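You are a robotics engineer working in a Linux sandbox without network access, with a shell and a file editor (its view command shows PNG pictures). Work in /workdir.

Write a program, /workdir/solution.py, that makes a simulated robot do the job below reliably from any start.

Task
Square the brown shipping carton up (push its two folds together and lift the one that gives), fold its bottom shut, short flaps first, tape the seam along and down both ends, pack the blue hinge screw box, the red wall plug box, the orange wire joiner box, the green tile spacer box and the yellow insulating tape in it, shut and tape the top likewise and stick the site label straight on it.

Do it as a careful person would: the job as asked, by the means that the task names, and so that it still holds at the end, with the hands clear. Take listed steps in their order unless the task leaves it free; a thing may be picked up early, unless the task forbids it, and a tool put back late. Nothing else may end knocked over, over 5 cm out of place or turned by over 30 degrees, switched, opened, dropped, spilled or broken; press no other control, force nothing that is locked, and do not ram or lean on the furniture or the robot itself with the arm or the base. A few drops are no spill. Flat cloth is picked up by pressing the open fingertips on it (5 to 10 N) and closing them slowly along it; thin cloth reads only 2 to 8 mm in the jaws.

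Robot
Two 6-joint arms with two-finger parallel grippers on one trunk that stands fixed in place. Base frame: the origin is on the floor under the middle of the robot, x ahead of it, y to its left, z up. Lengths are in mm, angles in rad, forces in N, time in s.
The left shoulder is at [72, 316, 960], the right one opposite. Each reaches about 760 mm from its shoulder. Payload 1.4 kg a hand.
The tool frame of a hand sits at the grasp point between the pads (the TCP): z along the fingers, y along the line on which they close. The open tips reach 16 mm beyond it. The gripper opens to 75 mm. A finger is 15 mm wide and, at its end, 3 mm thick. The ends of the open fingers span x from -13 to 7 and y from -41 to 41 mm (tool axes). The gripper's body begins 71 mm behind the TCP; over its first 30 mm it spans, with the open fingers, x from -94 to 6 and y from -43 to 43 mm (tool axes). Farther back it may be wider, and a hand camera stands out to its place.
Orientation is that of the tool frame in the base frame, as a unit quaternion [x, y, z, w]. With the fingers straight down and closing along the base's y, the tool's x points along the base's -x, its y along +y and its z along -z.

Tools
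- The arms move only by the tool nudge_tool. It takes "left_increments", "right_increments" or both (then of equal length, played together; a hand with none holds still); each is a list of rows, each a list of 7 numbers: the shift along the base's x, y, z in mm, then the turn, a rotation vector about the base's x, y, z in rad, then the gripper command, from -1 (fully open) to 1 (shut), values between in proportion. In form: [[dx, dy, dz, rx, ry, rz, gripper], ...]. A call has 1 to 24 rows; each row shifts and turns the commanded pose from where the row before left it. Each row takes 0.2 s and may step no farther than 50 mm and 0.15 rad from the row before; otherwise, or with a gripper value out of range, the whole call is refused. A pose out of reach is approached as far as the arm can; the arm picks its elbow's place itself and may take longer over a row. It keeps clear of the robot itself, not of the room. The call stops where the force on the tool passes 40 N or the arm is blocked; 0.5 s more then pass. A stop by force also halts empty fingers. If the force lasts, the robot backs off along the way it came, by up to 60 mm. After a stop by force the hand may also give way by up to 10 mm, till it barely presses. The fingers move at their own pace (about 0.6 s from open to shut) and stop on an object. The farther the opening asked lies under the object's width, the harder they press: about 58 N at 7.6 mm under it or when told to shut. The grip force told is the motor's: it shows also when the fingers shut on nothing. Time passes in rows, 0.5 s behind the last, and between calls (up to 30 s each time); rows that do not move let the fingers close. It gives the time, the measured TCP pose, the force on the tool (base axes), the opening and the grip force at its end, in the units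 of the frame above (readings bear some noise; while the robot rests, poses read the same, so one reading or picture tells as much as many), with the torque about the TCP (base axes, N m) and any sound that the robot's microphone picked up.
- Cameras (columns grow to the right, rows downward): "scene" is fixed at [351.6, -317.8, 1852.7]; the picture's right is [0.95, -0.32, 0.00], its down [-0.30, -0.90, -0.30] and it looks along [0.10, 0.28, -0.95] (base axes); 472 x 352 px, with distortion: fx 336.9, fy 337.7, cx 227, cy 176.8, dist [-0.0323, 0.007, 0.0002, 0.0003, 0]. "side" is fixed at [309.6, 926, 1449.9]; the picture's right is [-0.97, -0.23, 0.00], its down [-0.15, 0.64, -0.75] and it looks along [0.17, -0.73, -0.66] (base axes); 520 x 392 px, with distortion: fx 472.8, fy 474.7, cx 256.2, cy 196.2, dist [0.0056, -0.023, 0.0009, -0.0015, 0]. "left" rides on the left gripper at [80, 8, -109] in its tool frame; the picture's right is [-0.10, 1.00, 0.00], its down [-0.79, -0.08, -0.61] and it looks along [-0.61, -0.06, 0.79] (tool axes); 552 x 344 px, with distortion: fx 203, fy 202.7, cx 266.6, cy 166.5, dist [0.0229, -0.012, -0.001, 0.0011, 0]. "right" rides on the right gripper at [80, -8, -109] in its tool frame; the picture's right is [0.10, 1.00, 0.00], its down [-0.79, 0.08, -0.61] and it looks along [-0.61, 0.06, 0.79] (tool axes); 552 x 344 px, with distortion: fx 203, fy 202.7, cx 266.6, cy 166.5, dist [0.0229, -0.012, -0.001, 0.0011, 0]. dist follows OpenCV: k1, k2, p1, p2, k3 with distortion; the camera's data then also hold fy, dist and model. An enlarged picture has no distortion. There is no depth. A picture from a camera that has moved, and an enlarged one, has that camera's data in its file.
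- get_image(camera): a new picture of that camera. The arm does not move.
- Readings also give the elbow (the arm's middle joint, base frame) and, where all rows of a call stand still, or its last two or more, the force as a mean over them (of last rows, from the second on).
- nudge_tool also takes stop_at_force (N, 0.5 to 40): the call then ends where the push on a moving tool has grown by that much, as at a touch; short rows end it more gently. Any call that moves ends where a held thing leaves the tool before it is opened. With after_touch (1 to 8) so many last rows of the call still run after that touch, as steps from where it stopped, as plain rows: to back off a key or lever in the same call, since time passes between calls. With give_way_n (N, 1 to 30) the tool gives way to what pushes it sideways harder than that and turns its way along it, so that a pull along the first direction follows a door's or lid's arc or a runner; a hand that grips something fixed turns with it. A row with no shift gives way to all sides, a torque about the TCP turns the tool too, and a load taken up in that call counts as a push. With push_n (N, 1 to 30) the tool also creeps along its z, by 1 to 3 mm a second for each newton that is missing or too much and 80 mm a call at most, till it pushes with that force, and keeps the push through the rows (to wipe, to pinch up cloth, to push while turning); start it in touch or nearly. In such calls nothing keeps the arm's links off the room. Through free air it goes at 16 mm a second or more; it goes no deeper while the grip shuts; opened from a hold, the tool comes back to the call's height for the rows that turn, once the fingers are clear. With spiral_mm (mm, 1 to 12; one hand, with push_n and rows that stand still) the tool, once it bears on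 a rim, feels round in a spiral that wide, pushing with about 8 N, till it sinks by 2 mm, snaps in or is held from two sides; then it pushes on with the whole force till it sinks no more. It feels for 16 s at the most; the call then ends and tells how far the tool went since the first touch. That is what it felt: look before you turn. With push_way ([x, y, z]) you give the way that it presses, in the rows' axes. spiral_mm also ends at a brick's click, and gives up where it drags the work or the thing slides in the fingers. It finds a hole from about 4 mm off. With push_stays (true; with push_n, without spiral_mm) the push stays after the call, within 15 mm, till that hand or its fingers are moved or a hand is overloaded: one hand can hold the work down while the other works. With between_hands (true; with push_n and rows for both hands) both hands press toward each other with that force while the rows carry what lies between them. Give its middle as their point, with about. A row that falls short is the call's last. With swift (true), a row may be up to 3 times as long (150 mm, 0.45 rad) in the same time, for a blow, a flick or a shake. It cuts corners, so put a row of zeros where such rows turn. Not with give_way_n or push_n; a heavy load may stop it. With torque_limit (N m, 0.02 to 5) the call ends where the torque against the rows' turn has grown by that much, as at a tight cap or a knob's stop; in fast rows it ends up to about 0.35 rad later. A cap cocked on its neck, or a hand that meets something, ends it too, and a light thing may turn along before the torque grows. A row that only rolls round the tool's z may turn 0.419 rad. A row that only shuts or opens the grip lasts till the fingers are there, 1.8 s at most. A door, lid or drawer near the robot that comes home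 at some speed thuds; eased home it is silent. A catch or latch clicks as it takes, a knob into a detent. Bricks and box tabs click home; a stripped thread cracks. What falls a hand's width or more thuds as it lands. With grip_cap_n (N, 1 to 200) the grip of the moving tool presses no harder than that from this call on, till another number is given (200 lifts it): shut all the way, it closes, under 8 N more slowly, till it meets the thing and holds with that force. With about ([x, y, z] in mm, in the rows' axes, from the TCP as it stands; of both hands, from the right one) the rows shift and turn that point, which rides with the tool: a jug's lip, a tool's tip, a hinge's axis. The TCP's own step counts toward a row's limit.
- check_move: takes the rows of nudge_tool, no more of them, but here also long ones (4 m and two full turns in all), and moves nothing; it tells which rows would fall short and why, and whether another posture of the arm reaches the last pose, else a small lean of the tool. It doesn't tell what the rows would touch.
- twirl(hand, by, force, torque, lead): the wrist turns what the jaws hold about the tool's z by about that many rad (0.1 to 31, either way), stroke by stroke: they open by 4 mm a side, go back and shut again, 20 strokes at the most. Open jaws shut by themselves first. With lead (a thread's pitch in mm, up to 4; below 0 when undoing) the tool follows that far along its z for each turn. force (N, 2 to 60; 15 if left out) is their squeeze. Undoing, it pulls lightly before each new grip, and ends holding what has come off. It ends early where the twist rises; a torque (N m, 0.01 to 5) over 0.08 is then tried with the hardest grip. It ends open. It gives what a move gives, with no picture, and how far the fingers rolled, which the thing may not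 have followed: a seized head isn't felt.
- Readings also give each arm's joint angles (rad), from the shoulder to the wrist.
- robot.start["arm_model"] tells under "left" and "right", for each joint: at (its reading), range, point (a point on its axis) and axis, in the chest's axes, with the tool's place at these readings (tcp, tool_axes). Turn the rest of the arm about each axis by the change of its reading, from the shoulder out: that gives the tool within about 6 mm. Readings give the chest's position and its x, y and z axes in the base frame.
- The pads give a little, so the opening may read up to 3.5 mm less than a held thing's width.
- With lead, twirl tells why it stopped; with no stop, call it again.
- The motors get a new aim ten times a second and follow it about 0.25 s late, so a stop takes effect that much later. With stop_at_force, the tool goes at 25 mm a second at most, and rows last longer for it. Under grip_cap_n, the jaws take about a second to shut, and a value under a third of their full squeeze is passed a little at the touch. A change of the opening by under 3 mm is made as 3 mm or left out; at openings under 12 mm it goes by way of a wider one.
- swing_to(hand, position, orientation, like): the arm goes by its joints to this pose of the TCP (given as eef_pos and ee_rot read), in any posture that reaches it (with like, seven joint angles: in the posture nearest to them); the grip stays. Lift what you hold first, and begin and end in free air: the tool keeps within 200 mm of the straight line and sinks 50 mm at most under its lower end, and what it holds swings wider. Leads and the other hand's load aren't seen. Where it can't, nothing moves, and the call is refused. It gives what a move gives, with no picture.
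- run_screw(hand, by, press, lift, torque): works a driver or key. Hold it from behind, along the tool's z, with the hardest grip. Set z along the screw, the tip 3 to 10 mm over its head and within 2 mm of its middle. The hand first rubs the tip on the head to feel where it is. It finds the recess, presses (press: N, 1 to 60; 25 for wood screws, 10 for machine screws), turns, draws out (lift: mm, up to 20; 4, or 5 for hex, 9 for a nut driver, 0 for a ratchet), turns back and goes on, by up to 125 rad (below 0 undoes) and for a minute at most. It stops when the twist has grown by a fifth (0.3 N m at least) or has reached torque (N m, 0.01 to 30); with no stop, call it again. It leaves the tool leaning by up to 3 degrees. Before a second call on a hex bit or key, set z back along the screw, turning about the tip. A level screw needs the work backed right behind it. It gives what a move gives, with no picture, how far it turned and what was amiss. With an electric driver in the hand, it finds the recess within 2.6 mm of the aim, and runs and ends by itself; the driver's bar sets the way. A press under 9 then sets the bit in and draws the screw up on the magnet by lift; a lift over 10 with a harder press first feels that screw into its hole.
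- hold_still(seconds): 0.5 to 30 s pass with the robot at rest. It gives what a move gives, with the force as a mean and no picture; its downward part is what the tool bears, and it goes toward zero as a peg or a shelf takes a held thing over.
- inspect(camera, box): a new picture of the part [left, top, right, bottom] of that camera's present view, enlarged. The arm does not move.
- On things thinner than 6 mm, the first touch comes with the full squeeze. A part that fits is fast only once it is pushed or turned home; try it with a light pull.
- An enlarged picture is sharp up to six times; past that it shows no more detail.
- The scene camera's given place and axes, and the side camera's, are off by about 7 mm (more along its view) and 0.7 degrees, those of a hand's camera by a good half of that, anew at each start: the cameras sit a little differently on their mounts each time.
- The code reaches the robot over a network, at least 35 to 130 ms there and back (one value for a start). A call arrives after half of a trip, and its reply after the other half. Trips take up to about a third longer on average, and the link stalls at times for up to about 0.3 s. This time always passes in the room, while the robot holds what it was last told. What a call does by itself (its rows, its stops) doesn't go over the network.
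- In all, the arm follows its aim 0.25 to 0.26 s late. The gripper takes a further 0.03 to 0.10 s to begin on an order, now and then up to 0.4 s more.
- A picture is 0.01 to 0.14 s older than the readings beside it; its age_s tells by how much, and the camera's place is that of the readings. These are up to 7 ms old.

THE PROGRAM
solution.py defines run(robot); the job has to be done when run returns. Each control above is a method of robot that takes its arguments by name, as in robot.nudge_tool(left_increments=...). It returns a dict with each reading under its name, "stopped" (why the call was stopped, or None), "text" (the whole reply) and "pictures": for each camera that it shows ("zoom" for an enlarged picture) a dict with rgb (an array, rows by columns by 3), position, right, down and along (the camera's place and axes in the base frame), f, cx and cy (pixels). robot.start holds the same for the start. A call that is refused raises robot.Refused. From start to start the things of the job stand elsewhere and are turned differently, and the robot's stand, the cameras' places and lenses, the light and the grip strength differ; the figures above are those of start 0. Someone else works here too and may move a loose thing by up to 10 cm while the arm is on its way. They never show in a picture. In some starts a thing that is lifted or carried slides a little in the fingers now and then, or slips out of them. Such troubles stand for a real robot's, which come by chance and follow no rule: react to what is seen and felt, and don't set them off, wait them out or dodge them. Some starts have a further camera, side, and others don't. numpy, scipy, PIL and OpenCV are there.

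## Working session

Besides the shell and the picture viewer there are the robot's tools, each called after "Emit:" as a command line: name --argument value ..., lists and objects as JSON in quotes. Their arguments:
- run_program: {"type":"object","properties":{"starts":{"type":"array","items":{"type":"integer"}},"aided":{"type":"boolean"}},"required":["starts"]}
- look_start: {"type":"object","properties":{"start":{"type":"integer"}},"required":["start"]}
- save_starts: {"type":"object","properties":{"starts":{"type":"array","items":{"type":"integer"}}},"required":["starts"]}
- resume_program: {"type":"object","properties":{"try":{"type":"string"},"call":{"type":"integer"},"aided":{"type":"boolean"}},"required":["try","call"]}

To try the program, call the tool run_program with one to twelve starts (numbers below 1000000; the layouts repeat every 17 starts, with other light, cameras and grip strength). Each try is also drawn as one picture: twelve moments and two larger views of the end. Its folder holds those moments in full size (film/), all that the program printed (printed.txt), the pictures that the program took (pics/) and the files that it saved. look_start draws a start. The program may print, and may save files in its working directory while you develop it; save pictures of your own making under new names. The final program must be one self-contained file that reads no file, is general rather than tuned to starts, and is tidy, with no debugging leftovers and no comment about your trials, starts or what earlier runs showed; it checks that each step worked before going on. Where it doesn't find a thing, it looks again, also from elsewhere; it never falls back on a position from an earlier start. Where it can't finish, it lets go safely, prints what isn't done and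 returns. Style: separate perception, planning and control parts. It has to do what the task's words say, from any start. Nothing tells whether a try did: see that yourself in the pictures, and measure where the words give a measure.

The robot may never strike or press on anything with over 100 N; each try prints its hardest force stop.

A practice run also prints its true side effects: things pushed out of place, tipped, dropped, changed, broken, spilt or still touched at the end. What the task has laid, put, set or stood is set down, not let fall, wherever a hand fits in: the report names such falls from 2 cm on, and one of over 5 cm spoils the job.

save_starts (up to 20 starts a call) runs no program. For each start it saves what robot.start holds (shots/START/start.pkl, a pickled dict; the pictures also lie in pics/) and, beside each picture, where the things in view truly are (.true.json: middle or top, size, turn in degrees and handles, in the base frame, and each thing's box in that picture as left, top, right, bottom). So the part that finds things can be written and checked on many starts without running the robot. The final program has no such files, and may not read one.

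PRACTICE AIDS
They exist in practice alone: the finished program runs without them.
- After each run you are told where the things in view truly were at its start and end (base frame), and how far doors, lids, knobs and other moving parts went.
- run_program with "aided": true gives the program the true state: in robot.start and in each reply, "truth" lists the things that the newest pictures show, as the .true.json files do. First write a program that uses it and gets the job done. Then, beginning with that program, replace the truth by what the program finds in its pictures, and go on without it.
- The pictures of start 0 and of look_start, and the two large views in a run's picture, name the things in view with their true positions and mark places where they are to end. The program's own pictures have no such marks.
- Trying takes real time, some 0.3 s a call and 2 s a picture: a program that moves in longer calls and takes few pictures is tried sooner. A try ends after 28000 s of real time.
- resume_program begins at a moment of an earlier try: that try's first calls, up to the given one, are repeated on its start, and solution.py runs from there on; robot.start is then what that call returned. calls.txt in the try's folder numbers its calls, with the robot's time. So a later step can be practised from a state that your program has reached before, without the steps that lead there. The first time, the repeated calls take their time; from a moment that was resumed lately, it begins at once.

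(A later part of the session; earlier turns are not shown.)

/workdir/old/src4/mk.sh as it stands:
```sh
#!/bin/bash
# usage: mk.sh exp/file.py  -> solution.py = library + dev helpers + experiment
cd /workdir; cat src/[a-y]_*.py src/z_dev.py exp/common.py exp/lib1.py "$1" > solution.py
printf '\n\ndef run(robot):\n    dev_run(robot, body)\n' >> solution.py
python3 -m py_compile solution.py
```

```bash
cd /workdir && wc -l src/*.py && ls runs | tail -15 && cat mk.sh cfg.sh
```

```text
   170 src/a_geom.py
   120 src/b_robot.py
   132 src/c_things.py
   117 src/d_camera.py
   142 src/e_find.py
   134 src/f_edges.py
   109 src/g_calib.py
    62 src/h_eyes.py
   140 src/j_route.py
   395 src/k_poses.py
   139 src/m_arms.py
   128 src/n_work.py
   630 src/p_steps.py
    58 src/q_run.py
   187 src/z_dev.py
  2663 total
078_start33
079_start31
080_start31
081_start34
081_start35
081_start36
081_start37
081_start38
081_start39
081_start40
081_start41
081_start42
081_start43
081_start44
081_start45
#!/bin/bash
# mk.sh            -> final solution.py ;  mk.sh dev [extra.py] -> with the development layer
cd /workdir; cat src/[a-y]_*.py > solution.py
if [ "$1" = dev ]; then cat src/z_dev.py $2 >> solution.py; fi
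python3 -m py_compile solution.py
#!/bin/bash
# cfg.sh 'python lines' [extra files]: build the dev program with these settings
cd /workdir; echo -e "$1" > exp/cfg.py; shift; for f in "$@"; do cat $f >> exp/cfg.py; done; ./mk.sh dev exp/cfg.py
```

```bash
cd /workdir && cat src/b_robot.py && cat src/j_route.py
```

```text
# ======================================================================================
# MODELS: the robot (each arm has six joints: yaw, three pitches, wrist swing, roll)
# ======================================================================================
HANDS = ('left', 'right')
SIDE = {'left': 1.0, 'right': -1.0}
OTHER = {'left': 'right', 'right': 'left'}
UPPER_ARM, FOREARM, FOREARM_BEND = 264.0, math.hypot(245, 60), math.atan2(60, 245)
WRIST_LINK, TCP_FROM_WRIST = 74.0, vec(44.0, 0, 166.3)
JOINT_LOW = vec(-2.57, -1.52, FOREARM_BEND + 0.17, -1.52, 0.1, -2.045)
JOINT_HIGH = vec(3.0, 2.04, 3.04, 1.52, 3.04, 2.045)
JOINT_STIFFNESS = vec(80, 80, 80, 10, 10, 10)  # N m / rad
TIP = vec(-2, 0, 16)                           # middle of the shut fingertips, in the tool frame
MOUNT = {'left': Pose((80.1, 7.9, -109.1), exp_rot((-0.4967, -0.5475, 1.6014))),
         'right': Pose((80.1, -7.9, -109.1), exp_rot((-0.5334, -0.484, 1.4153)))}
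TRUNK = [Box(Pose((60, 0, 870)), (160, 800, 100)), Box(Pose((40, 0, 1100)), (100, 100, 500))]


def arm_base(hand):
    return vec(60, 300 * SIDE[hand], 960)


def ideal_arm(hand, q):
    """A point on each joint's axis, each axis, and the tool pose, as the robot reckons them at joints q."""
    s = SIDE[hand]
    base = exp_rot(-s * q[0] * Z)
    upper, fore, link = (base @ exp_rot(pitch * Y) for pitch in np.cumsum(q[1:4]) - (0, math.pi / 2, math.pi / 2))
    shoulder = arm_base(hand) + 20 * base[:, 0]
    elbow = shoulder + UPPER_ARM * upper[:, 2]
    pitch = elbow + fore @ vec(245, 0, 60)
    wrist = pitch + WRIST_LINK * link[:, 0]
    R = link @ exp_rot(s * (q[4] - math.pi / 2) * Z) @ exp_rot(-s * q[5] * X) @ np.column_stack([-Z, Y, X])
    axes = np.array([-s * Z, base[:, 1], base[:, 1], base[:, 1], s * link[:, 2], -s * R[:, 2]])
    return np.array([arm_base(hand), shoulder, elbow, pitch, wrist, wrist]), axes, Pose(wrist + R @ TCP_FROM_WRIST, R)


def ideal_joints(hand, pose):
    """The inverse of ideal_arm; toward a pose that is too far, the arm is stretched straight."""
    s = SIDE[hand]
    wrist = pose.p - pose.R @ TCP_FROM_WRIST - arm_base(hand)
    yaw = math.atan2(wrist[1], wrist[0])
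    R = exp_rot(-yaw * Z) @ pose.R
    pitch, swing, roll = math.atan2(-R[2, 2], R[0, 2]), math.asin(np.clip(R[1, 2], -1, 1)), math.atan2(R[1, 0], R[1, 1])
    out, up = math.hypot(*wrist[:2]) - 20 - WRIST_LINK * math.cos(pitch), wrist[2] + WRIST_LINK * math.sin(pitch)
    bend = math.acos(np.clip((out ** 2 + up ** 2 - UPPER_ARM ** 2 - FOREARM ** 2) / (2 * UPPER_ARM * FOREARM), -1, 1))
    shoulder = math.atan2(out, up) - math.atan2(FOREARM * math.sin(bend), UPPER_ARM + FOREARM * math.cos(bend))
    elbow = bend + FOREARM_BEND
    return vec(-s * yaw, shoulder, elbow, wrap(pitch - shoulder - elbow + math.pi / 2, 2 * math.pi), math.pi / 2 + s * swing, -s * roll)


def within_range(q, margin=0.0):
    """The nearest joints that keep a margin; an elbow that is too straight is bent so that the hand only draws back."""
    low, high = JOINT_LOW + margin, JOINT_HIGH - margin
    return np.clip(q + max(0, low[2] - q[2]) * vec(0, -0.49, 1, -0.51, 0, 0), low, high)


def joint_margin(q):
    """How far the nearest joint is from its end; for the nearly straight elbow, 7 mm of spare reach count as 0.1 rad."""
    spare = (math.cos(JOINT_LOW[2] - FOREARM_BEND) - math.cos(q[2] - FOREARM_BEND)) * UPPER_ARM * FOREARM / (UPPER_ARM + FOREARM)
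    return float(min(np.min(q - JOINT_LOW), np.min(JOINT_HIGH - q), spare / 70))


@functools.lru_cache(maxsize=None)
def hand_balls(width):
    """Balls that outline the hand in its tool frame, at an opening in whole mm."""
    parts = []
    for s in (-1, 1):
        inner, outer = s * (width / 2 + 1.5), s * (width / 2 + 25)
        for tip, root in (((4, inner, 14), (4, inner, -68)), ((4, inner, 14), (4, outer, -60)),
                          ((-9, inner, 14), (-25, inner, -22)), ((-25, inner, -22), (-88, inner, -66)),
                          ((-9, inner, 14), (-40, outer, -62)), ((4, outer, -62), (-88, outer, -66))):
            parts.append(beads(tip, root, 1.5, 9))
        parts += [beads((-4, s * 33, -84), (-84, s * 33, -84), 12, 16)]
    parts += [beads((x, -17, -84), (x, 17, -84), 12, 17) for x in (-4, -84)]
    parts += [beads((-44, 0, -110), (-44, 0, -166), 33, 20), beads((0, 0, -135), (80, 0, -130), 8, 12),
              beads((88, -8, -124), (88, 8, -124), 20, 16)]
    return np.vstack(parts)


class Arm:
    """An arm as it truly is: sagging, with joint zeros that are off (rad), on a stand that is off, with its camera."""

    def __init__(self, hand, zeros=0.0, stand_shift=0.0, stand_turn=0.0, mount=None):
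        self.hand, self.zeros, self.mount = hand, zeros, mount or MOUNT[hand]
        turn = exp_rot(vec(-2 * SIDE[hand], -23, -4 * SIDE[hand]) / 1000 + stand_turn)
        self.stand = Pose().turned(turn, arm_base(hand)).moved(vec(5, 0, -2) + stand_shift)

    def unread(self, q):
        """By how much the joints stand beyond their readings."""
        wrist = 1.9 * math.sin(q[1] + q[2] + q[3])
        elbow = wrist + 5.2 * math.sin(q[1] + q[2] - FOREARM_BEND)
        shoulder = elbow + 8 * math.sin(q[1])
        return self.zeros + vec(0, 0.8 * shoulder, 1.1 * elbow, 2.5 * wrist, 0, 0) / 1000

    def tool(self, q):
        return self.stand * ideal_arm(self.hand, q + self.unread(q))[2]

    def joints(self, pose):
        q = ideal_joints(self.hand, self.stand.inv() * pose)
        return q - self.unread(q)

    def margin(self, poses):
        return min(joint_margin(self.joints(pose)) for pose in poses)

    def balls(self, q, outline):
        """Balls round the arm's links and round the hand, whose outline is given in the tool frame."""
        (_, shoulder, elbow, pitch, wrist, _), axes, tool = ideal_arm(self.hand, q + self.unread(q))
        motor = wrist + 55 * SIDE[self.hand] * axes[4]
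        bracket = elbow + 60 * exp_rot(-(math.pi / 2 - FOREARM_BEND) * axes[2]) @ unit(pitch - elbow)
        links = ((0.7 * shoulder + 0.3 * elbow, elbow, 46, 45), (elbow, bracket, 56, 30), (bracket, pitch, 56, 40), (elbow, pitch, 50, 60),
                 (pitch, motor, 40, 35), (wrist, motor, 36, 30))
        return placed(np.vstack([placed(outline, tool)] + [beads(*link) for link in links]), self.stand)

    def command(self, pose):
        """The aim to give the robot so that the soft arm rests at the pose while it exerts the pose's loads."""
        q = self.joints(pose)
        points, axes, _ = ideal_arm(self.hand, q)
        torque = sum(np.cross(axes, point - points) @ force / 1000 for force, point in pose.loads)
        return ideal_arm(self.hand, within_range(q + torque / JOINT_STIFFNESS))[2]


# ======================================================================================
# PLANNING: clearance and free routes
# ======================================================================================
LEVER = vec(520, 520, 420, 280, 200, 90)  # mm that the hand moves, at most, for 1 rad of each joint
ROUTE_LOW, ROUTE_HIGH = vec(-1.4, -1, 0.45, -1.44, 0.3, -1.96), vec(1.4, 1.5, 2.7, 1.44, 2.84, 1.96)


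class Obstacles:
    """Many boxes, measured against in one go."""

    def __init__(self, boxes):
        self.R = np.array([box.pose.R for box in boxes])
        self.p = np.array([box.pose.p for box in boxes])[:, None]
        self.half = np.array([box.half for box in boxes])[:, None]

    def clearance(self, balls):
        d = np.abs((balls[:, :3] - self.p) @ self.R) - self.half
        return float((np.sqrt((np.maximum(d, 0) ** 2).sum(-1)) + np.minimum(d.max(-1), 0) - balls[:, 3]).min())


def gap_between(a, b):
    return float((cdist(a[:, :3], b[:, :3]) - a[:, 3:] - b[:, 3]).min())


class Space:
    """What one arm, with the given outline of its hand, has to keep clear of."""

    def __init__(self, arm, outline, boxes, other_arm=None):
        self.arm, self.outline, self.boxes, self.other_arm = arm, outline, boxes, other_arm
        self.obstacles = Obstacles(list(boxes) + TRUNK + [TABLE])

    def clearance(self, q):
        balls = self.arm.balls(q, self.outline)
        room = self.obstacles.clearance(balls)
        return room if self.other_arm is None else min(room, gap_between(balls, self.other_arm))

    def ease(self, pose, enough):
        """The clearance at a tool pose, up to `enough`, less a penalty where a joint is near its end."""
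        q = self.arm.joints(pose)
        strain = max(0.0, 0.1 - joint_margin(q))
        return -100 * strain - 50 if strain > 0.1 else min(self.clearance(q), enough) - 100 * strain

    def route(self, start, goal, wanted=25.0):
        """Joint waypoints from start to goal; near a tight end the route only has to gain room."""
        ends = [(q, self.clearance(q)) for q in (start, goal)]
        rng = np.random.default_rng(1)

        def length(a, b):
            return norm((a - b) * LEVER)

        def reach(a, b):
            """The share of the straight way from a to b that is free."""
            t, last, whole = 0.0, 0.0, max(length(a, b), 1e-6)
            while last < 1:
                q = a + t * (b - a)
                spare = self.clearance(q) - min([wanted] + [c - 2 + 0.05 * length(q, end) for end, c in ends])
                if spare < 0:
                    break
                t, last = min(1.0, t + max(8.0, 0.6 * spare) / whole), t
            return last

        def grow(tree, target):
            """Extends the tree's nearest branch toward the target; True when it gets there."""
            branch = tree[int(np.argmin(np.linalg.norm((np.array([b[-1] for b in tree]) - target) * LEVER, axis=1)))]
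            share = reach(branch[-1], target)
            if share > 0:
                tree.append(branch + [branch[-1] + (share if share == 1 else 0.8 * share) * (target - branch[-1])])
            return share == 1

        def shortened(path):
            for _ in range(60):
                i, j = sorted(rng.integers(0, len(path) - 1, 2))
                whole = rng.random() < 0.5
                a, b = (path[i], path[j + 1]) if whole else (path[k] + rng.random() * (path[k + 1] - path[k]) for k in (i, j))
                if i < j and reach(a, b) == 1:
                    path = path[:i + 1] + ([] if whole else [a, b]) + path[j + 1:]
            return path

        if reach(start, goal) == 1:
            return [goal]
        trees = [[[start]], [[goal]]]
        low, high = np.min([ROUTE_LOW, start, goal], 0), np.max([ROUTE_HIGH, start, goal], 0)
        above = [self.arm.joints(self.arm.tool(q).moved(up * Z).backed(back))
                 for up, back in ((70, 0), (50, 60), (150, 0), (130, 80)) for q in (start, goal)]
        for turn in range(1200):
            own, other = trees[turn % 2], trees[1 - turn % 2]
            centre = own[rng.integers(len(own))][-1] if rng.random() < 0.6 else start + rng.random() * (goal - start)
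            target = above[turn] if turn < len(above) else centre + rng.normal(size=6) * rng.uniform(20, 130) / LEVER.clip(250)
            grow(own, np.clip(target, low, high))
            if grow(other, own[-1][-1]):
                return shortened(trees[0][-1] + trees[1][-1][-2::-1])[1:]
        require(wanted > 10, 'no free way for the %s arm' % self.arm.hand)
        return self.route(start, goal, wanted - 8)

    def poses(self, start, goal):
        """The route as tool poses, about a row apart."""
        poses = []
        for q in self.route(start, goal):
            a, b = self.arm.tool(start), self.arm.tool(q)
            n = math.ceil(max(norm(a.p - b.p) / 36, a.angle_to(b) / 7, np.abs(q - start).max() / 0.14, 1))
            poses += [self.arm.tool(start + (q - start) * (i + 1) / n) for i in range(n)]
            start = q
        return poses

    def way_out(self, pose):
        """Where a short, straight move from a tight place leads that gains room the soonest."""
        ways = [unit(way) for way in itertools.product((-1, 0, 1), (-1, 0, 1), (0, 0.4, 1)) if any(way)] + [-pose.R[:, 2]]
        way = max(ways, key=lambda way: sum(self.ease(pose.moved(far * way), 20) / far for far in range(5, 55, 5)))
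        return pose.moved(50 * way)

    def way_up(self, pose, rise):
        """Tool poses that lead up out of a narrow place, each as free as a small sidestep can make it."""
        rng, path = np.random.default_rng(2), [pose]
        while path[-1].p[2] < pose.p[2] + rise:
            above = path[-1].moved(12 * Z)
            steps = np.vstack([np.zeros(6), rng.normal(size=(50, 6)) * (2.5, 2.5, 0, 0.025, 0.025, 0.01)])
            trials = [(above.turned(exp_rot(step[3:]), above.p).moved(step[:3]), norm(step / (1, 1, 1, 0.01, 0.01, 0.01))) for step in steps]
            path.append(max(trials, key=lambda trial: self.ease(trial[0], 14) - 0.15 * trial[1])[0])
        return path

    def viewpoint(self, lens, points, normal, seed):
        """A tool pose from which the hand's camera has the most of the points on a face in plain sight, squarely and near."""
        rng, centre, found = np.random.default_rng(seed), points.mean(0), []
        for _ in range(4000):
            axes, way = heading(rng.uniform(15, 110), rng.uniform(-90, 90)), unit(normal + 0.5 * Z + 0.5 * rng.normal(size=3))
            distance = rng.uniform(220, 480)
            pose = Pose(centre + distance * way - axes @ self.arm.mount.p, axes)
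            view = lens.seen_from(pose * self.arm.mount)
            if view.inside(view.project(points), 15).all() and self.arm.margin([pose]) > 0.15:
                found.append((np.dot(way, normal) / math.sqrt(distance), len(found), pose))
        best, most = None, 0.4
        for _, _, pose in sorted(found, reverse=True):
            if most < 1 and self.clearance(self.arm.joints(pose)) > 30:
                hidden = np.vstack([placed(self.outline[self.outline[:, 2] > -100], pose), self.other_arm])
                share = in_sight(pose * self.arm.mount.p, points, self.boxes, hidden).mean()
                best, most = (pose, share) if share > most else (best, most)
        require(best, 'the %s hand has no place to look from' % self.arm.hand)
        return best
```

```bash
cd /workdir && cat src/m_arms.py src/n_work.py src/q_run.py
```

```text
# ======================================================================================
# CONTROL: moving the arms
# ======================================================================================
# What a hand carries: the thing's pose, balls round it and its centre of mass, all in the tool frame, and its weight.
Load = collections.namedtuple('Load', 'pose balls centre weight goods', defaults=[None])
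ROWS_PER_CALL = 24


class Arms:
    """Turns paths of true tool poses into calls of nudge_tool, and the robot's readings into true poses."""

    def __init__(self, robot):
        self.robot, self.reply, self.moves = robot, robot.start, 0
        self.model = {hand: Arm(hand) for hand in HANDS}
        self.load = dict.fromkeys(HANDS)
        self.sent = {hand: self.reported(hand) for hand in HANDS}  # the aim that the robot has
        self.goal = {hand: self.read(hand) for hand in HANDS}      # the true pose that this aim is meant to give
        self.opening = {hand: self.width(hand) for hand in HANDS}

    def call(self, control, **arguments):
        try:
            self.reply = getattr(self.robot, control)(**arguments)
        except self.robot.Refused as refusal:
            raise Trouble('the robot refused a move: %s' % refusal) from refusal

    def reported(self, hand):
        return Pose(self.reply[hand + '_eef_pos'], Rotation.from_quat(self.reply[hand + '_ee_rot']).as_matrix())

    def joints(self, hand):
        return np.delete(np.array(self.reply[hand + '_joint angles'], float), 2)

    def read(self, hand):
        return self.model[hand].tool(self.joints(hand))

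    def tip(self, hand):
        return self.read(hand) * TIP

    def width(self, hand):
        return self.reply[hand + '_grip_width']

    def outline(self, hand):
        fingers = hand_balls(round(self.width(hand)))
        return np.vstack([fingers, self.load[hand].balls]) if self.load[hand] else fingers

    def balls(self, hand):
        return self.model[hand].balls(self.joints(hand), self.outline(hand))

    def aim_for(self, hand, pose):
        load = self.load[hand]
        return self.model[hand].command(pose.pushing(load.weight * Z, pose * load.centre) if load else pose)

    def increments(self, aims):
        """The arguments of nudge_tool that lead through one aim per row."""
        def row(hand, a, b):
            grip = max(-1, 1 - 2 * self.opening[hand] / 75)
            return [round(float(v), 5) for v in (*(b.p - a.p), *log_rot(b.R @ a.R.T), grip)]

        return {hand + '_increments': [row(hand, a, b) for a, b in zip([self.sent[hand]] + path, path)] for hand, path in aims.items()}

    def within_reach(self, aims):
        """The rows up to the first that the robot would not let an arm reach."""
        short = re.findall(r'fall short: row (\d+)', self.robot.check_move(**self.increments(aims))['text'])
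        count = min(map(int, short), default=ROWS_PER_CALL + 1) - 1
        return {hand: path[:count] or [self.sent[hand]] for hand, path in aims.items()}, bool(short)

    def play(self, aims, loose=False, **options):
        """Sends one aim per row for each hand. With `loose`, the fingers may lose touch with what is between them."""
        part, cut_short = self.within_reach({hand: path[:ROWS_PER_CALL] for hand, path in aims.items()})
        if cut_short and max(norm(part[hand][-1].p - aims[hand][-1].p) for hand in aims) > 25:
            self.goal.update({hand: self.read(hand) for hand in aims})
            raise Trouble('a move is out of reach')
        self.call('nudge_tool', **self.increments(part), **options)
        self.moves += 1
        stopped, row = self.reply['stopped'], re.search(r'in row (\d+)', self.reply['text'])
        self.sent.update({hand: self.reported(hand) for hand in HANDS} if stopped else {hand: part[hand][-1] for hand in aims})
        if stopped and loose and row and 'left the tool' in stopped:
            self.play(self.in_rows({hand: path[int(row.group(1)):] or path[-1:] for hand, path in aims.items()}, 30, 7), loose, **options)
        elif stopped:
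            self.goal.update({hand: self.read(hand) for hand in aims})
            raise Trouble('the move was stopped: ' + stopped)
        elif not cut_short and max(map(len, aims.values())) > ROWS_PER_CALL:
            self.play({hand: path[ROWS_PER_CALL:] for hand, path in aims.items()}, loose, **options)

    def in_rows(self, aims, step, turn):
        """Straight lines through the aims, cut into rows; the hands reach their aims together."""
        rows, at = {hand: [] for hand in aims}, {hand: self.sent[hand] for hand in aims}
        for leg in range(max(len(path) for path in aims.values())):
            to = {hand: path[min(leg, len(path) - 1)] for hand, path in aims.items()}
            n = max(1, math.ceil(max(max(norm(to[h].p - at[h].p) / step, at[h].angle_to(to[h]) / turn) for h in aims)))
            for hand in aims:
                rows[hand] += [at[hand].blend(to[hand], (i + 1) / n) for i in range(n)]
            at = to
        return rows

    def move(self, goals, step=30.0, turn=7.0, **options):
        """Takes each hand in `goals` to its pose, or through its list of poses, by `step` mm and `turn` degrees a row."""
        goals = {hand: path if isinstance(path, list) else [path] for hand, path in goals.items()}
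        self.goal.update({hand: path[-1] for hand, path in goals.items()})
        aims = {hand: [self.aim_for(hand, pose) for pose in path] for hand, path in goals.items()}
        self.play(self.in_rows(aims, step, turn), **options)

    def go(self, hand, goal, **options):
        self.move({hand: goal}, **options)

    def shift(self, hand, by, **options):
        self.go(hand, self.goal[hand].moved(by), **options)

    def settle(self, hand, pose, within=1.0):
        """Takes up what the joints' friction leaves between the hand and a pose in free air that it has been sent to."""
        for _ in range(3):
            miss = pose.p - self.read(hand).p
            if norm(miss) > within:
                require(norm(self.goal[hand].p + miss - pose.p) < 20, 'something is in the way of the %s hand' % hand)
                self.shift(hand, miss)

    def go_on(self, hand, path, **options):
        """Goes on through the poses, aiming off by as much as the hand has trailed its goal so far."""
        miss = self.goal[hand].p - self.read(hand).p
        self.go(hand, [pose.moved(np.clip(miss, -7, 7)) for pose in path], **options)

    def unlock(self, hand):
        """Takes a joint off its end, or an elbow out of its stretch, from where the robot might bend it the wrong way."""
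        q = within_range(self.joints(hand), 0.15)
        pose = ideal_arm(hand, q)[2]
        self.call('swing_to', hand=hand, position=pose.p.tolist(), orientation=Rotation.from_matrix(pose.R).as_quat().tolist(),
                  like=np.insert(q, 2, 0).tolist())
        self.moves += 1
        self.sent[hand], self.goal[hand] = pose, self.model[hand].tool(q)

    def wait(self, seconds):
        self.call('hold_still', seconds=seconds)

    def grip(self, openings, cap=None, rows=1):
        """Opens or shuts the fingers to these openings in mm; `cap` limits their squeeze from now on."""
        if cap or any(self.opening[hand] != opening for hand, opening in openings.items()):
            self.opening.update(openings)
            self.play({hand: [self.sent[hand]] * rows for hand in openings}, loose=True, **({'grip_cap_n': cap} if cap else {}))


# ======================================================================================
# CONTROL: what all steps share
# ======================================================================================
Step = collections.namedtuple('Step', 'name act done tries', defaults=[4])
# Each hand's side of the table, and the places on it that the hand looks at when it seeks a thing.
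AREA = {'left': ((150, -120), (850, 680)), 'right': ((150, -750), (850, -150))}
GUN_AREA = ((150, -750), (850, 400))  # a gun that slips from the fingers may fall on either side of the carton
LOOKOUTS = {'left': ((330, 300), (420, 420), (440, 200), (600, 420), (600, 220)), 'right': ((350, -470), (500, -470), (450, -280), (630, -400))}


class Work:
    """The robot at its table: its arms, its eyes, and what it knows of the things."""

    def __init__(self, robot):
        self.arms, self.room = Arms(robot), Room()
        self.eyes = Eyes(robot, self.arms)
        self.guesses, self.carton_seen_at = [], None
        self.gun_home, self.untaped, self.attempt = None, (), 0

    def space(self, hand, boxes=None):
        boxes = self.room.boxes() if boxes is None else boxes
        return Space(self.arms.model[hand], self.arms.outline(hand), boxes, self.arms.balls(OTHER[hand]))

    def travel(self, hand, goal, boxes=None):
        """Takes a hand to a pose, or its arm to joint angles, round all that is in the way."""
        start, end = self.arms.joints(hand), self.arms.model[hand].joints(goal) if isinstance(goal, Pose) else goal
        require(joint_margin(end) > -0.05, 'the %s hand does not reach there' % hand)
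        if np.abs(end - start).max() > 0.03 or isinstance(goal, Pose):
            self.arms.go(hand, self.space(hand, boxes).poses(start, end), step=48, turn=8.4)

    def face(self, hand, points, normal=Z):
        """Takes a hand to where its camera sees points on a surface well."""
        self.travel(hand, self.space(hand).viewpoint(self.eyes.lenses[hand], points + 3 * normal, normal, self.arms.moves))

    def look(self, hand, points, normal=Z, enlarged=True):
        self.face(hand, points, normal)
        return self.eyes.picture(hand, np.vstack([points + 15, points - 15]) if enlarged else None)

    def see(self, hand, points, normal=Z):
        """An enlarged picture of points on a face: by the scene camera if it has them in plain sight, else by the hand."""
        eye = self.eyes.scene.p
        if unit(eye - points[0]) @ normal > 0.6 and in_sight(eye, points + 3 * normal, self.room.boxes(), self.eyes.hidden()).all():
            return self.eyes.picture('scene', np.vstack([points + 15, points - 15]))
        return self.look(hand, points, normal)

    def sweep(self, hand, *known):
        """Pictures of a hand's side of the table: those known or the scene camera's, then the hand's from one place after another."""
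        if not known:
            self.stand_back(PARKED)
        yield from known or [self.eyes.survey()]
        for x, y in LOOKOUTS[hand]:
            yield [self.look(hand, lattice(160, 160) + (x, y, LABEL_Z), enlarged=False)]

    def search(self, hand, finder, z, *known, area=None):
        """Where a thing is on that hand's side of the table, or None."""
        found = NOT_SEEN
        for views in self.sweep(hand, *known):
            found = best_of([found, finder(Chart(views, *(area or AREA[hand]), z))])
            if found.misfit < WELL_SEEN:
                break
        return found.pose if found.misfit < 2 * WELL_SEEN else None

    def stand_back(self, posture=READY):
        """Takes the hands out of the work, the higher one first; the hand with the tape gun has its own place."""
        for hand in sorted(HANDS, key=lambda hand: -self.arms.read(hand).p[2]):
            self.travel(hand, self.arms.model[hand].joints(GUN_REST) if hand == 'right' and self.arms.load[hand] else posture)

    def expect(self, *cartons):
        """Notes the states that the carton may be in next; the first is the one aimed at."""
        self.guesses = list(dict.fromkeys((*cartons, self.room.carton)))

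    def suppose(self, carton):
        """Plans from now on round the carton in that state."""
        self.room.carton = carton

    def carton(self, stand_back=True):
        """The carton as it is now; looked at anew if the arms have moved since."""
        if self.carton_seen_at != self.arms.moves:
            if stand_back:
                self.stand_back()
            self.room.carton = self.eyes.carton(self.guesses or [self.room.carton])
            self.guesses, self.carton_seen_at = [], self.arms.moves
        return self.room.carton

    def recover(self):
        """Forgets what has slipped from the fingers, lets go of what is not carried, and stands back."""
        arms = self.arms
        arms.wait(0.5)
        arms.load = {hand: load if arms.width(hand) > 10 else None for hand, load in arms.load.items()}
        for hand in HANDS:
            with contextlib.suppress(Trouble):
                if joint_margin(arms.joints(hand)) < 0:
                    arms.unlock(hand)
                else:
                    arms.go(hand, arms.read(hand), loose=True)
        arms.grip({hand: min(75, arms.width(hand) + 15) for hand in HANDS if not arms.load[hand] and arms.width(hand) > 1})
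        for hand in sorted(HANDS, key=lambda hand: -arms.read(hand).p[2]):
            with contextlib.suppress(Trouble):
                if self.space(hand).clearance(arms.joints(hand)) < 12:
                    arms.go(hand, self.space(hand).way_out(arms.read(hand)), step=15, loose=True)
        self.stand_back()

    def carry_out(self, step):
        """Does a step unless it is done, checks it, and tries again where it did not work."""
        complaint = None
        for attempt in range(step.tries + 1):
            try:
                if complaint:
                    self.recover()
                if step.done(self):
                    return
                if attempt < step.tries:
                    complaint, self.attempt = None, attempt
                    step.act(self)
            except GivenUp:
                raise
            except Trouble as trouble:
                complaint = str(trouble)
        raise GivenUp(complaint or '%s did not work' % step.name)

    def try_out(self, step):
        """For a step that the job can go on without for now."""
        try:
            self.carry_out(step)
        except Trouble:
            self.recover()


# ======================================================================================
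# CONTROL: the job
# ======================================================================================
def for_one(name, act, done, which, tries=4):
    return Step(name, lambda w: act(w, which), lambda w: done(w, which), tries)


def closing(end):
    """The steps that fold and tape one end of the carton."""
    return [PLACING, for_one("folding the %s's left flap" % end, fold_short_flap, short_flap_folded, 'left'),
            PLACING, for_one("folding the %s's right flap" % end, fold_short_flap, short_flap_folded, 'right'),
            PLACING, Step("folding the %s's long flaps" % end, fold_long_flaps, long_flaps_folded),
            Step('taping the %s' % end, tape_shut, taped)]


STEPS = [Step('finding the things', look_round, things_found),
         Step('sliding the flat carton within reach', slide_flat_carton, flat_carton_placed),
         Step('squaring the carton up', square_up, squared),
         Step('standing it bottom up', stand_up, standing),
         *closing('bottom'),
         Step('laying it down', swing_over, swung_over),
         Step('standing it upright', stand_up, standing),
         PLACING,
         *(for_one('packing the ' + goods.name, pack, packed, goods, tries=7) for goods in GOODS),
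         *closing('top'),
         Step('sticking the label on', stick_label, labelled),
         TIDYING_GUN]


def let_go(w):
    """Sets down what the hands still hold and takes them out of the work."""
    def set_goods_down():
        if w.arms.load['left']:
            set_down(w, w.arms.load['left'].goods, clearing(w.room, w.arms.load['left'].goods))

    def set_gun_down():
        if w.arms.load['right']:
            put_gun_back(w)

    for act in (w.recover, set_goods_down, set_gun_down, w.stand_back):
        try:
            act()
        except Trouble as trouble:
            print('While letting go: %s.' % trouble)


def run(robot):
    w = Work(robot)
    for index, step in enumerate(STEPS):
        try:
            w.carry_out(step)
        except Trouble as trouble:
            print('Gave up at %s: %s.' % (step.name, trouble))
            print('Not done: %s.' % '; '.join(dict.fromkeys(step.name for step in STEPS[index:])))
            break
    let_go(w)
```

```bash
cd /workdir && cat src/p_steps.py | sed -n 1,330p
```

```text
# ======================================================================================
# CONTROL: finding the things
# ======================================================================================
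UNKNOWN_ROOM = [Box(Pose((500, 0, 780)), (700, 1400, 90)), Box(Pose((810, 0, 900)), (400, 1400, 400))]


def find_flat_carton(views):
    carton, score = fit_carton(views, guess_flat_carton(Chart(views, (170, -450), (750, 400), TABLE_Z + 13)), spread=10)
    require(score > 0.6, 'the flat carton is not to be found')
    return carton


def look_round(w):
    """Surveys the table from above, then from both hands, and calibrates the arms and cameras on what they share."""
    arms, eyes, room = w.arms, w.eyes, w.room
    arms.grip(dict.fromkeys(HANDS, 75))
    for hand in HANDS:
        w.travel(hand, PARKED, UNKNOWN_ROOM)
    survey = eyes.survey()
    marks, pictures, mounts, shots = Marks(survey, find_flat_carton(survey)), {}, {}, {}
    for hand in HANDS:
        pictures[hand] = []
        for q in CALIBRATION_JOINTS:
            w.travel(hand, vec(*q), UNKNOWN_ROOM)
            pictures[hand].append((eyes.picture(hand), arms.joints(hand)))
        w.travel(hand, PARKED, UNKNOWN_ROOM)
        mounts[hand] = find_mount(hand, [view for view, _ in pictures[hand]])
        shots[hand] = [shot for shot in itertools.starmap(marks.shot, pictures[hand]) if shot]
        require(shots[hand], 'the %s hand camera shows nothing to calibrate on' % hand)
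    eyes.scene, arms.model, _ = calibrate(eyes.scene, mounts, shots)
    survey = [view.seen_from(eyes.scene) for view in survey]
    known = {hand: [survey] + [[view.seen_from(arms.model[hand].tool(q) * arms.model[hand].mount)] for view, q in pictures[hand]]
             for hand in HANDS}
    room.carton, w.carton_seen_at = find_flat_carton(survey), arms.moves
    room.board = find_board(Chart(survey, (400, -600), (1100, 500), TABLE_Z, step=2.5)).pose
    room.gun = w.search('right', find_gun, TABLE_Z, *known['right'])
    room.feeder = w.search('right', find_label, LABEL_Z, *known['right'])
    for goods in GOODS:
        pose = w.search('left', functools.partial(find_goods, goods=goods), TABLE_Z, *known['left'])
        room.goods.update({goods: pose} if pose else {})


def things_found(w):
    return w.room.carton and w.room.gun and w.room.feeder


# ======================================================================================
# CONTROL: squaring the carton up and turning it
# ======================================================================================
def slide_flat_carton(w):
    arms, carton = w.arms, w.carton()
    target = flat_site(w.room, w.arms.model)
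    arms.grip(dict.fromkeys(HANDS, 0))
    for hand in HANDS:
        w.travel(hand, on_flat_carton(carton, hand, 25))
    w.expect(target)
    arms.move({hand: on_flat_carton(carton, hand, 0, -7 * Z).touch_first() for hand in HANDS}, step=10)
    drag = {hand: target.ground.R.T @ unit(on_flat_carton(target, hand, 0).p - on_flat_carton(carton, hand, 0).p) for hand in HANDS}
    arms.move({hand: on_flat_carton(target, hand, 0, 3.5 * drag[hand] - 7 * Z) for hand in HANDS}, step=10)
    arms.move({hand: [on_flat_carton(target, hand, 0, -3 * Z), on_flat_carton(target, hand, 30)] for hand in HANDS}, step=12)
    w.suppose(target)


def flat_carton_placed(w):
    return w.carton().shear != FLAT or flat_site(w.room, w.arms.model) == w.room.carton


def pin_lower_layer(w, carton):
    """Slips the left fingertips in between the two layers of flaps and presses the lower one on the table."""
    arms, ground = w.arms, carton.ground.inv()
    for rise in (5.0, 6.5, 3.8, 8.0):
        arms.go('left', [wedge(carton, -148, 12), wedge(carton, -148, 0, -2.5 * Z)], step=5)
        table = (ground * arms.tip('left'))[2]
        entry = wedge(carton, -148, table + rise)
        arms.go('left', entry)
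        arms.settle('left', entry, 0.7)
        arms.shift('left', 26 * carton.ground.R[:, 0], step=4)
        x = (ground * arms.tip('left'))[0]
        arms.go('left', wedge(carton, x, table + CARD, vec(1, 0, -8)), step=5)
        x, _, z = ground * arms.tip('left')
        if x > -131 and 0 < z - table < 7:
            return
        arms.go('left', [wedge(carton, x, z + 1), wedge(carton, -150, z + 1)], step=10)
    raise Trouble('the fingertips do not get in between the layers of the flat carton')


def square_up(w):
    """Holds the lower layer, pushes the right fold toward the left one and lifts it, well past square, so that it stays."""
    arms, carton = w.arms, w.carton()
    start = carton.shear - FLAT
    arms.grip(dict.fromkeys(HANDS, 0))
    w.expect(*(carton.but(shear=shear) for shear in (0, -25, -50)))
    if start < 10:
        w.travel('right', at_right_fold(carton, -220, 35))
        w.travel('left', wedge(carton, -150, 25))
        arms.go('right', at_right_fold(carton, -220, 13, -6 * Z), step=6)
        pin_lower_layer(w, carton)
        arms.go('right', [at_right_fold(carton, y, z) for y, z in ((-220, 40), (-301, 40), (-301, 10))])
        arms.go('right', [at_right_fold(carton, -300, 0, -Z), at_right_fold(carton, -290, 1, 3 * Y)], step=5)
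    else:
        w.travel('left', wedge(carton, -118, 22))
        arms.go('left', wedge(carton, -118, CARD, vec(1, 0, -8)), step=6)
        w.travel('right', raising_wall(carton, start).moved(-25 * Y))
    angles = [angle for angle in (8, 15, 25, 40, 55, 70, 90, 105, 120, 130, 140) if angle > start]
    arms.go('right', [raising_wall(carton, angle, vec(0, 2, 1) if angle < 100 else Y) for angle in angles], step=12)
    arms.wait(4)
    arms.go('right', [raising_wall(carton, angle) for angle in (125, 110, 90, 75)], step=15)
    arms.move({'right': raising_wall(carton, 75).moved(vec(0, -40, 30)), 'left': [wedge(carton, -122, 14), wedge(carton, -150, 45)]})
    w.suppose(carton.but(shear=0))


def squared(w):
    return not w.carton().lying or abs(w.carton().shear) < 15


def stand_up(w):
    """Lifts the lying carton by its topmost flap, so that it comes to stand with its open end up."""
    arms, carton = w.arms, w.carton()
    K, standing = carton.pose, carton.but(x=SITE[0], y=SITE[1], yaw=0, lying=False)
    arms.grip({'left': 44})
    w.travel('left', before_top_flap(K))
    w.expect(standing)
    arms.go('left', astride_top_flap(K), step=15)
    arms.grip({'left': 18}, cap=25)
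    arms.opening['left'] = 0
    arms.go('left', [on_top_flap(K, 25)] * 4, step=5)
    require(1 < arms.width('left') < 12, 'the topmost flap is not between the fingers')
    arms.go('left', tipping_up(carton), step=14, turn=4.5)
    w.suppose(standing)
    arms.grip({'left': 30})
    arms.go('left', arms.goal['left'].backed(60).turned(rot(Y, -8), arms.goal['left'].p))


def standing(w):
    return not w.carton().lying


def carry_by_short_flaps(w, carton, target):
    arms, away = w.arms, vec(-15, 0, 48)
    arms.grip(dict.fromkeys(HANDS, 40))
    for hand in HANDS:
        w.travel(hand, on_standing_flap(carton, hand).moved(away))
    arms.move({hand: on_standing_flap(carton, hand) for hand in HANDS}, step=15)
    arms.grip(dict.fromkeys(HANDS, 0), cap=25, rows=4)
    require(min(map(arms.width, HANDS)) > 0.8, 'a short flap is not between the fingers')
    arms.move({hand: [on_standing_flap(at, hand).moved(up * Z) for at, up in ((carton, 8), (target, 8), (target, 0))] for hand in HANDS},
              step=8, turn=3.5)
    arms.grip(dict.fromkeys(HANDS, 30))
    arms.move({hand: on_standing_flap(target, hand).moved(away) for hand in HANDS})


def take_by_end_walls(w, K, x, z, press):
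    w.arms.grip(dict.fromkeys(HANDS, 0))
    for hand in HANDS:
        w.travel(hand, on_end_wall(K, hand, x, z, gap=30))
    w.arms.move({hand: [on_end_wall(K, hand, x, z, gap=3), on_end_wall(K, hand, x, z, press=press)] for hand in HANDS}, step=11)


def pliable(carton):
    """Whether the carton is an open tube, which can still be set square."""
    return carton.lower == UP and max(carton.upper) < 15


def put_on_site(w, site=SITE):
    """Moves the standing carton to where both hands reach all of it, and sets it square."""
    carton = w.carton()
    target = carton.but(x=site[0], y=site[1], yaw=0, shear=0 if pliable(carton) else carton.shear)
    w.expect(target)
    if pliable(carton):
        carry_by_short_flaps(w, carton, target)
    else:
        K, z = target.pose, 38 if carton.lower == FOLDED else 15
        take_by_end_walls(w, carton.pose, 0, z, 6)
        w.arms.move({hand: [on_end_wall(K, hand, 0, z, press=6), on_end_wall(K, hand, 0, z, gap=30)] for hand in HANDS}, step=8)
    w.suppose(target)


def on_site(w):
    carton = w.carton()
    far, askew = (15, 4) if max(carton.upper) < 15 else (25, 6)
    return norm(SITE - carton[:2]) < far and abs(carton.yaw) < askew and (abs(carton.shear) < 3 or not pliable(carton))


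PLACING = Step('setting the carton in place', put_on_site, on_site)


def swing_over(w):
    """Lifts the carton by two points near one side, so that it swings over, and lays it down with its open end near."""
    carton = w.carton()
    K, x, z = carton.pose, -58, -11
    lying = Carton(min(485, w.room.board.p[0] - 120) if w.room.board else 485, SITE[1], 0, True, -carton.shear, UP, FOLDED)
    take_by_end_walls(w, K, x, z, 5)
    w.expect(lying)
    start, end = K * vec(x, 0, z), vec(lying.x + z, lying.y, TABLE_Z + FLANK - x)
    top = TABLE_Z + math.hypot(FLANK - x, carton.depth + z) + 12
    way = (((start[0] + 10, start[1], (start[2] + top) / 2, carton.yaw), 0.6), ((start[0] + 40, start[1], top, carton.yaw), 0.6),
           ((end[0] - 25, end[1], top, 0), 0.6), ((*end, 0), -0.5))
    for place, lift in way:
        w.arms.move({hand: on_end_wall(level_pose(*place), hand, 0, 0, press=5, lift=lift) for hand in HANDS}, step=10)
    w.arms.move({hand: on_end_wall(level_pose(*end, 0), hand, 0, 0, gap=35) for hand in HANDS}, step=12)
    w.suppose(lying)


def swung_over(w):
    return w.carton().lower == FOLDED


# ======================================================================================
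# CONTROL: folding the flaps
# ======================================================================================
SHORT_FLAP_REST, LONG_FLAP_REST = 58, 52  # where the flaps spring back to


def fold_short_flap(w, hand):
    """Folds a short flap past level, so that it springs back only part of the way."""
    arms, carton, other = w.arms, w.carton(), OTHER[hand]
    K, flap = carton.pose, END_FLAP[hand]
    start = max(0, carton.upper[flap])
    arms.grip(dict.fromkeys(HANDS, 0))
    w.travel(hand, on_short_flap(K, hand, start, 25))
    w.travel(other, stopping(K, other, 25))
    w.expect(carton.with_flaps({flap: SHORT_FLAP_REST}), carton.with_flaps({flap: 30}))
    way = [folding_short_flap(K, hand, angle) for angle in (start, 6, 13, 25, 35, 45, 58, 70, 85, 100, 112) if angle >= start]
    arms.move({h: [poses[h] for poses in way] for h in HANDS}, step=10)
    arms.move({hand: [on_short_flap(K, hand, angle, gap) for angle, gap in ((100, 8), (85, 8), (70, 10), (55, 25))],
               other: stopping(K, other, 25)}, step=20)
    w.suppose(w.guesses[0])


def short_flap_folded(w, hand):
    return w.carton().upper[END_FLAP[hand]] > 48


def fold_long_flaps(w):
    """The right hand keeps the short flaps down while the left one folds the far flap on to them; then the near flap."""
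    arms, carton = w.arms, w.carton()
    K, shut = carton.pose, carton.but(upper=(LONG_FLAP_REST, LONG_FLAP_REST, 84, 84))
    start = max(0, carton.upper[FAR])
    if start < 40:
        arms.grip({'left': 34, 'right': 0})
        w.travel('right', bridging(K, 55))
        w.travel('left', on_far_flap_end(K, start).moved(50 * K.R[:, 1]))
        w.expect(shut, shut.with_flaps({NEAR: 0}), shut.with_flaps({NEAR: 0, FAR: 25}))
        arms.move({'right': bridging(K, 2, 6), 'left': on_far_flap_end(K, start)}, step=14)
        arms.grip({'left': 0}, cap=25, rows=5)
        require(arms.width('left') > 0.8, 'the far flap is not between the fingers')
        arms.go('left', [on_far_flap_end(K, angle, True) for angle in (3, 10, 18, 26, 34, 38) if angle > start], step=12, turn=4.5)
        arms.go('right', [bridging(K, 50).moved(-10 * Y), bridging(K, 60).moved(-110 * Y)])
        arms.go('left', [on_far_flap_end(K, angle, True) for angle in (48, 58, 66)], step=12, turn=4.5)
        w.suppose(shut.with_flaps({NEAR: carton.upper[NEAR], FAR: 66}))
        w.travel('right', on_far_flap(K, 66, 25))
        arms.go('right', on_far_flap(K, 66, press=6), step=8)
        arms.opening['left'] = 16
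        arms.go('left', [on_far_flap_end(K, 66)] * 3, loose=True)
        arms.go('left', on_far_flap_end(K, 66).backed(65), step=15, loose=True)
    else:
        arms.grip({'right': 0})
        w.travel('right', on_far_flap(K, start, 25))
        w.expect(shut)
        arms.go('right', on_far_flap(K, start, press=3), step=8)
    arms.go('right', [on_far_flap(K, 78, press=6), on_far_flap(K, 90, press=14)], step=10)
    w.suppose(shut.with_flaps({NEAR: carton.upper[NEAR], FAR: 90}))
    start = max(0, carton.upper[NEAR])
    arms.grip({'left': 0})
    w.travel('left', on_near_flap(K, start, 22))
    arms.go('left', on_near_flap(K, start), step=8)
    arms.go('left', [on_near_flap(K, angle, press=5 + angle / 20) for angle in np.linspace(start, 90, 13)[1:]], step=15)
    arms.move({'left': [on_near_flap(K, 90), on_near_flap(K, 70, 8), on_near_flap(K, 50, 25)],
               'right': [on_far_flap(K, 90), on_far_flap(K, 70, 8), on_far_flap(K, 50, 25)]}, step=15)
    w.suppose(shut)


def long_flaps_folded(w):
    return min(w.carton().upper[:2]) > 40


# ======================================================================================
# CONTROL: taping
# ======================================================================================
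HOISTING_SQUEEZE, LOWERING_SQUEEZE = 9, 12  # light enough for the handle to pivot between the fingers


def note_gun_held(w, held):
    w.arms.load['right'], w.room.gun = Load(held, placed(GUN_BALLS, held), held * GUN_MASS_CENTRE, GUN_WEIGHT), None
    return held


def measure_gun(w):
    """Shows the gun to the scene camera, to see whether it has slid in the hand."""
    for turn in (0, 20):
        w.travel('right', GUN_SHOWN.turned(rot(X, -turn), GUN_SHOWN.p))
        held = w.eyes.held_gun()
        if held:
            return note_gun_held(w, held)
    return w.arms.load['right'].pose


def sight_gun(w):
    """Looks at the gun from near by till it is where it was expected; from over its handle if it lies as it should."""
    w.arms.grip({'right': 75})
    for _ in range(4):
        aimed = w.room.gun = w.room.gun or w.search('right', find_gun, TABLE_Z, area=GUN_AREA)
        require(aimed, 'the tape gun is not to be found')
        hover = gun_grip(aimed).moved(120 * Z)
        if roll_of(aimed) == 0 and abs(aimed.yaw) < 30 and w.space('right').ease(hover, 20) > 15:
            w.travel('right', hover)
        else:
            hull = aimed * GUN_HULL
            w.face('right', hull[::7] * (1, 1, 0) + (hull[:, 2].max() + 10) * Z)
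        found = find_gun(w.eyes.chart('right', aimed * vec(60, 0, 0), 260))
        w.room.gun = found.pose if found.misfit < 2 * WELL_SEEN else None
        if w.room.gun and norm(w.room.gun.p - aimed.p) < 20 and w.room.gun.angle_to(aimed) < 10:
            return w.room.gun
    raise Trouble('the tape gun is not to be made out from the hand')


def grip_handle(w, grip, opening, force):
    arms, way = w.arms, grip.R[:, 2]
    arms.grip({'right': opening})
    arms.go('right', grip.backed(38), step=20)
    arms.settle('right', grip.backed(38))
    arms.shift('right', 38 * way, step=10)
    require((grip.p - arms.read('right').p) @ way < 10, "the fingers do not get down round the tape gun's handle")
    arms.settle('right', grip, 2.0)
    arms.grip({'right': 0}, cap=force, rows=4)
    require(abs(arms.width('right') - across_handle(w.room.gun)) < 6.5, "the tape gun's handle is not between the fingers")
```

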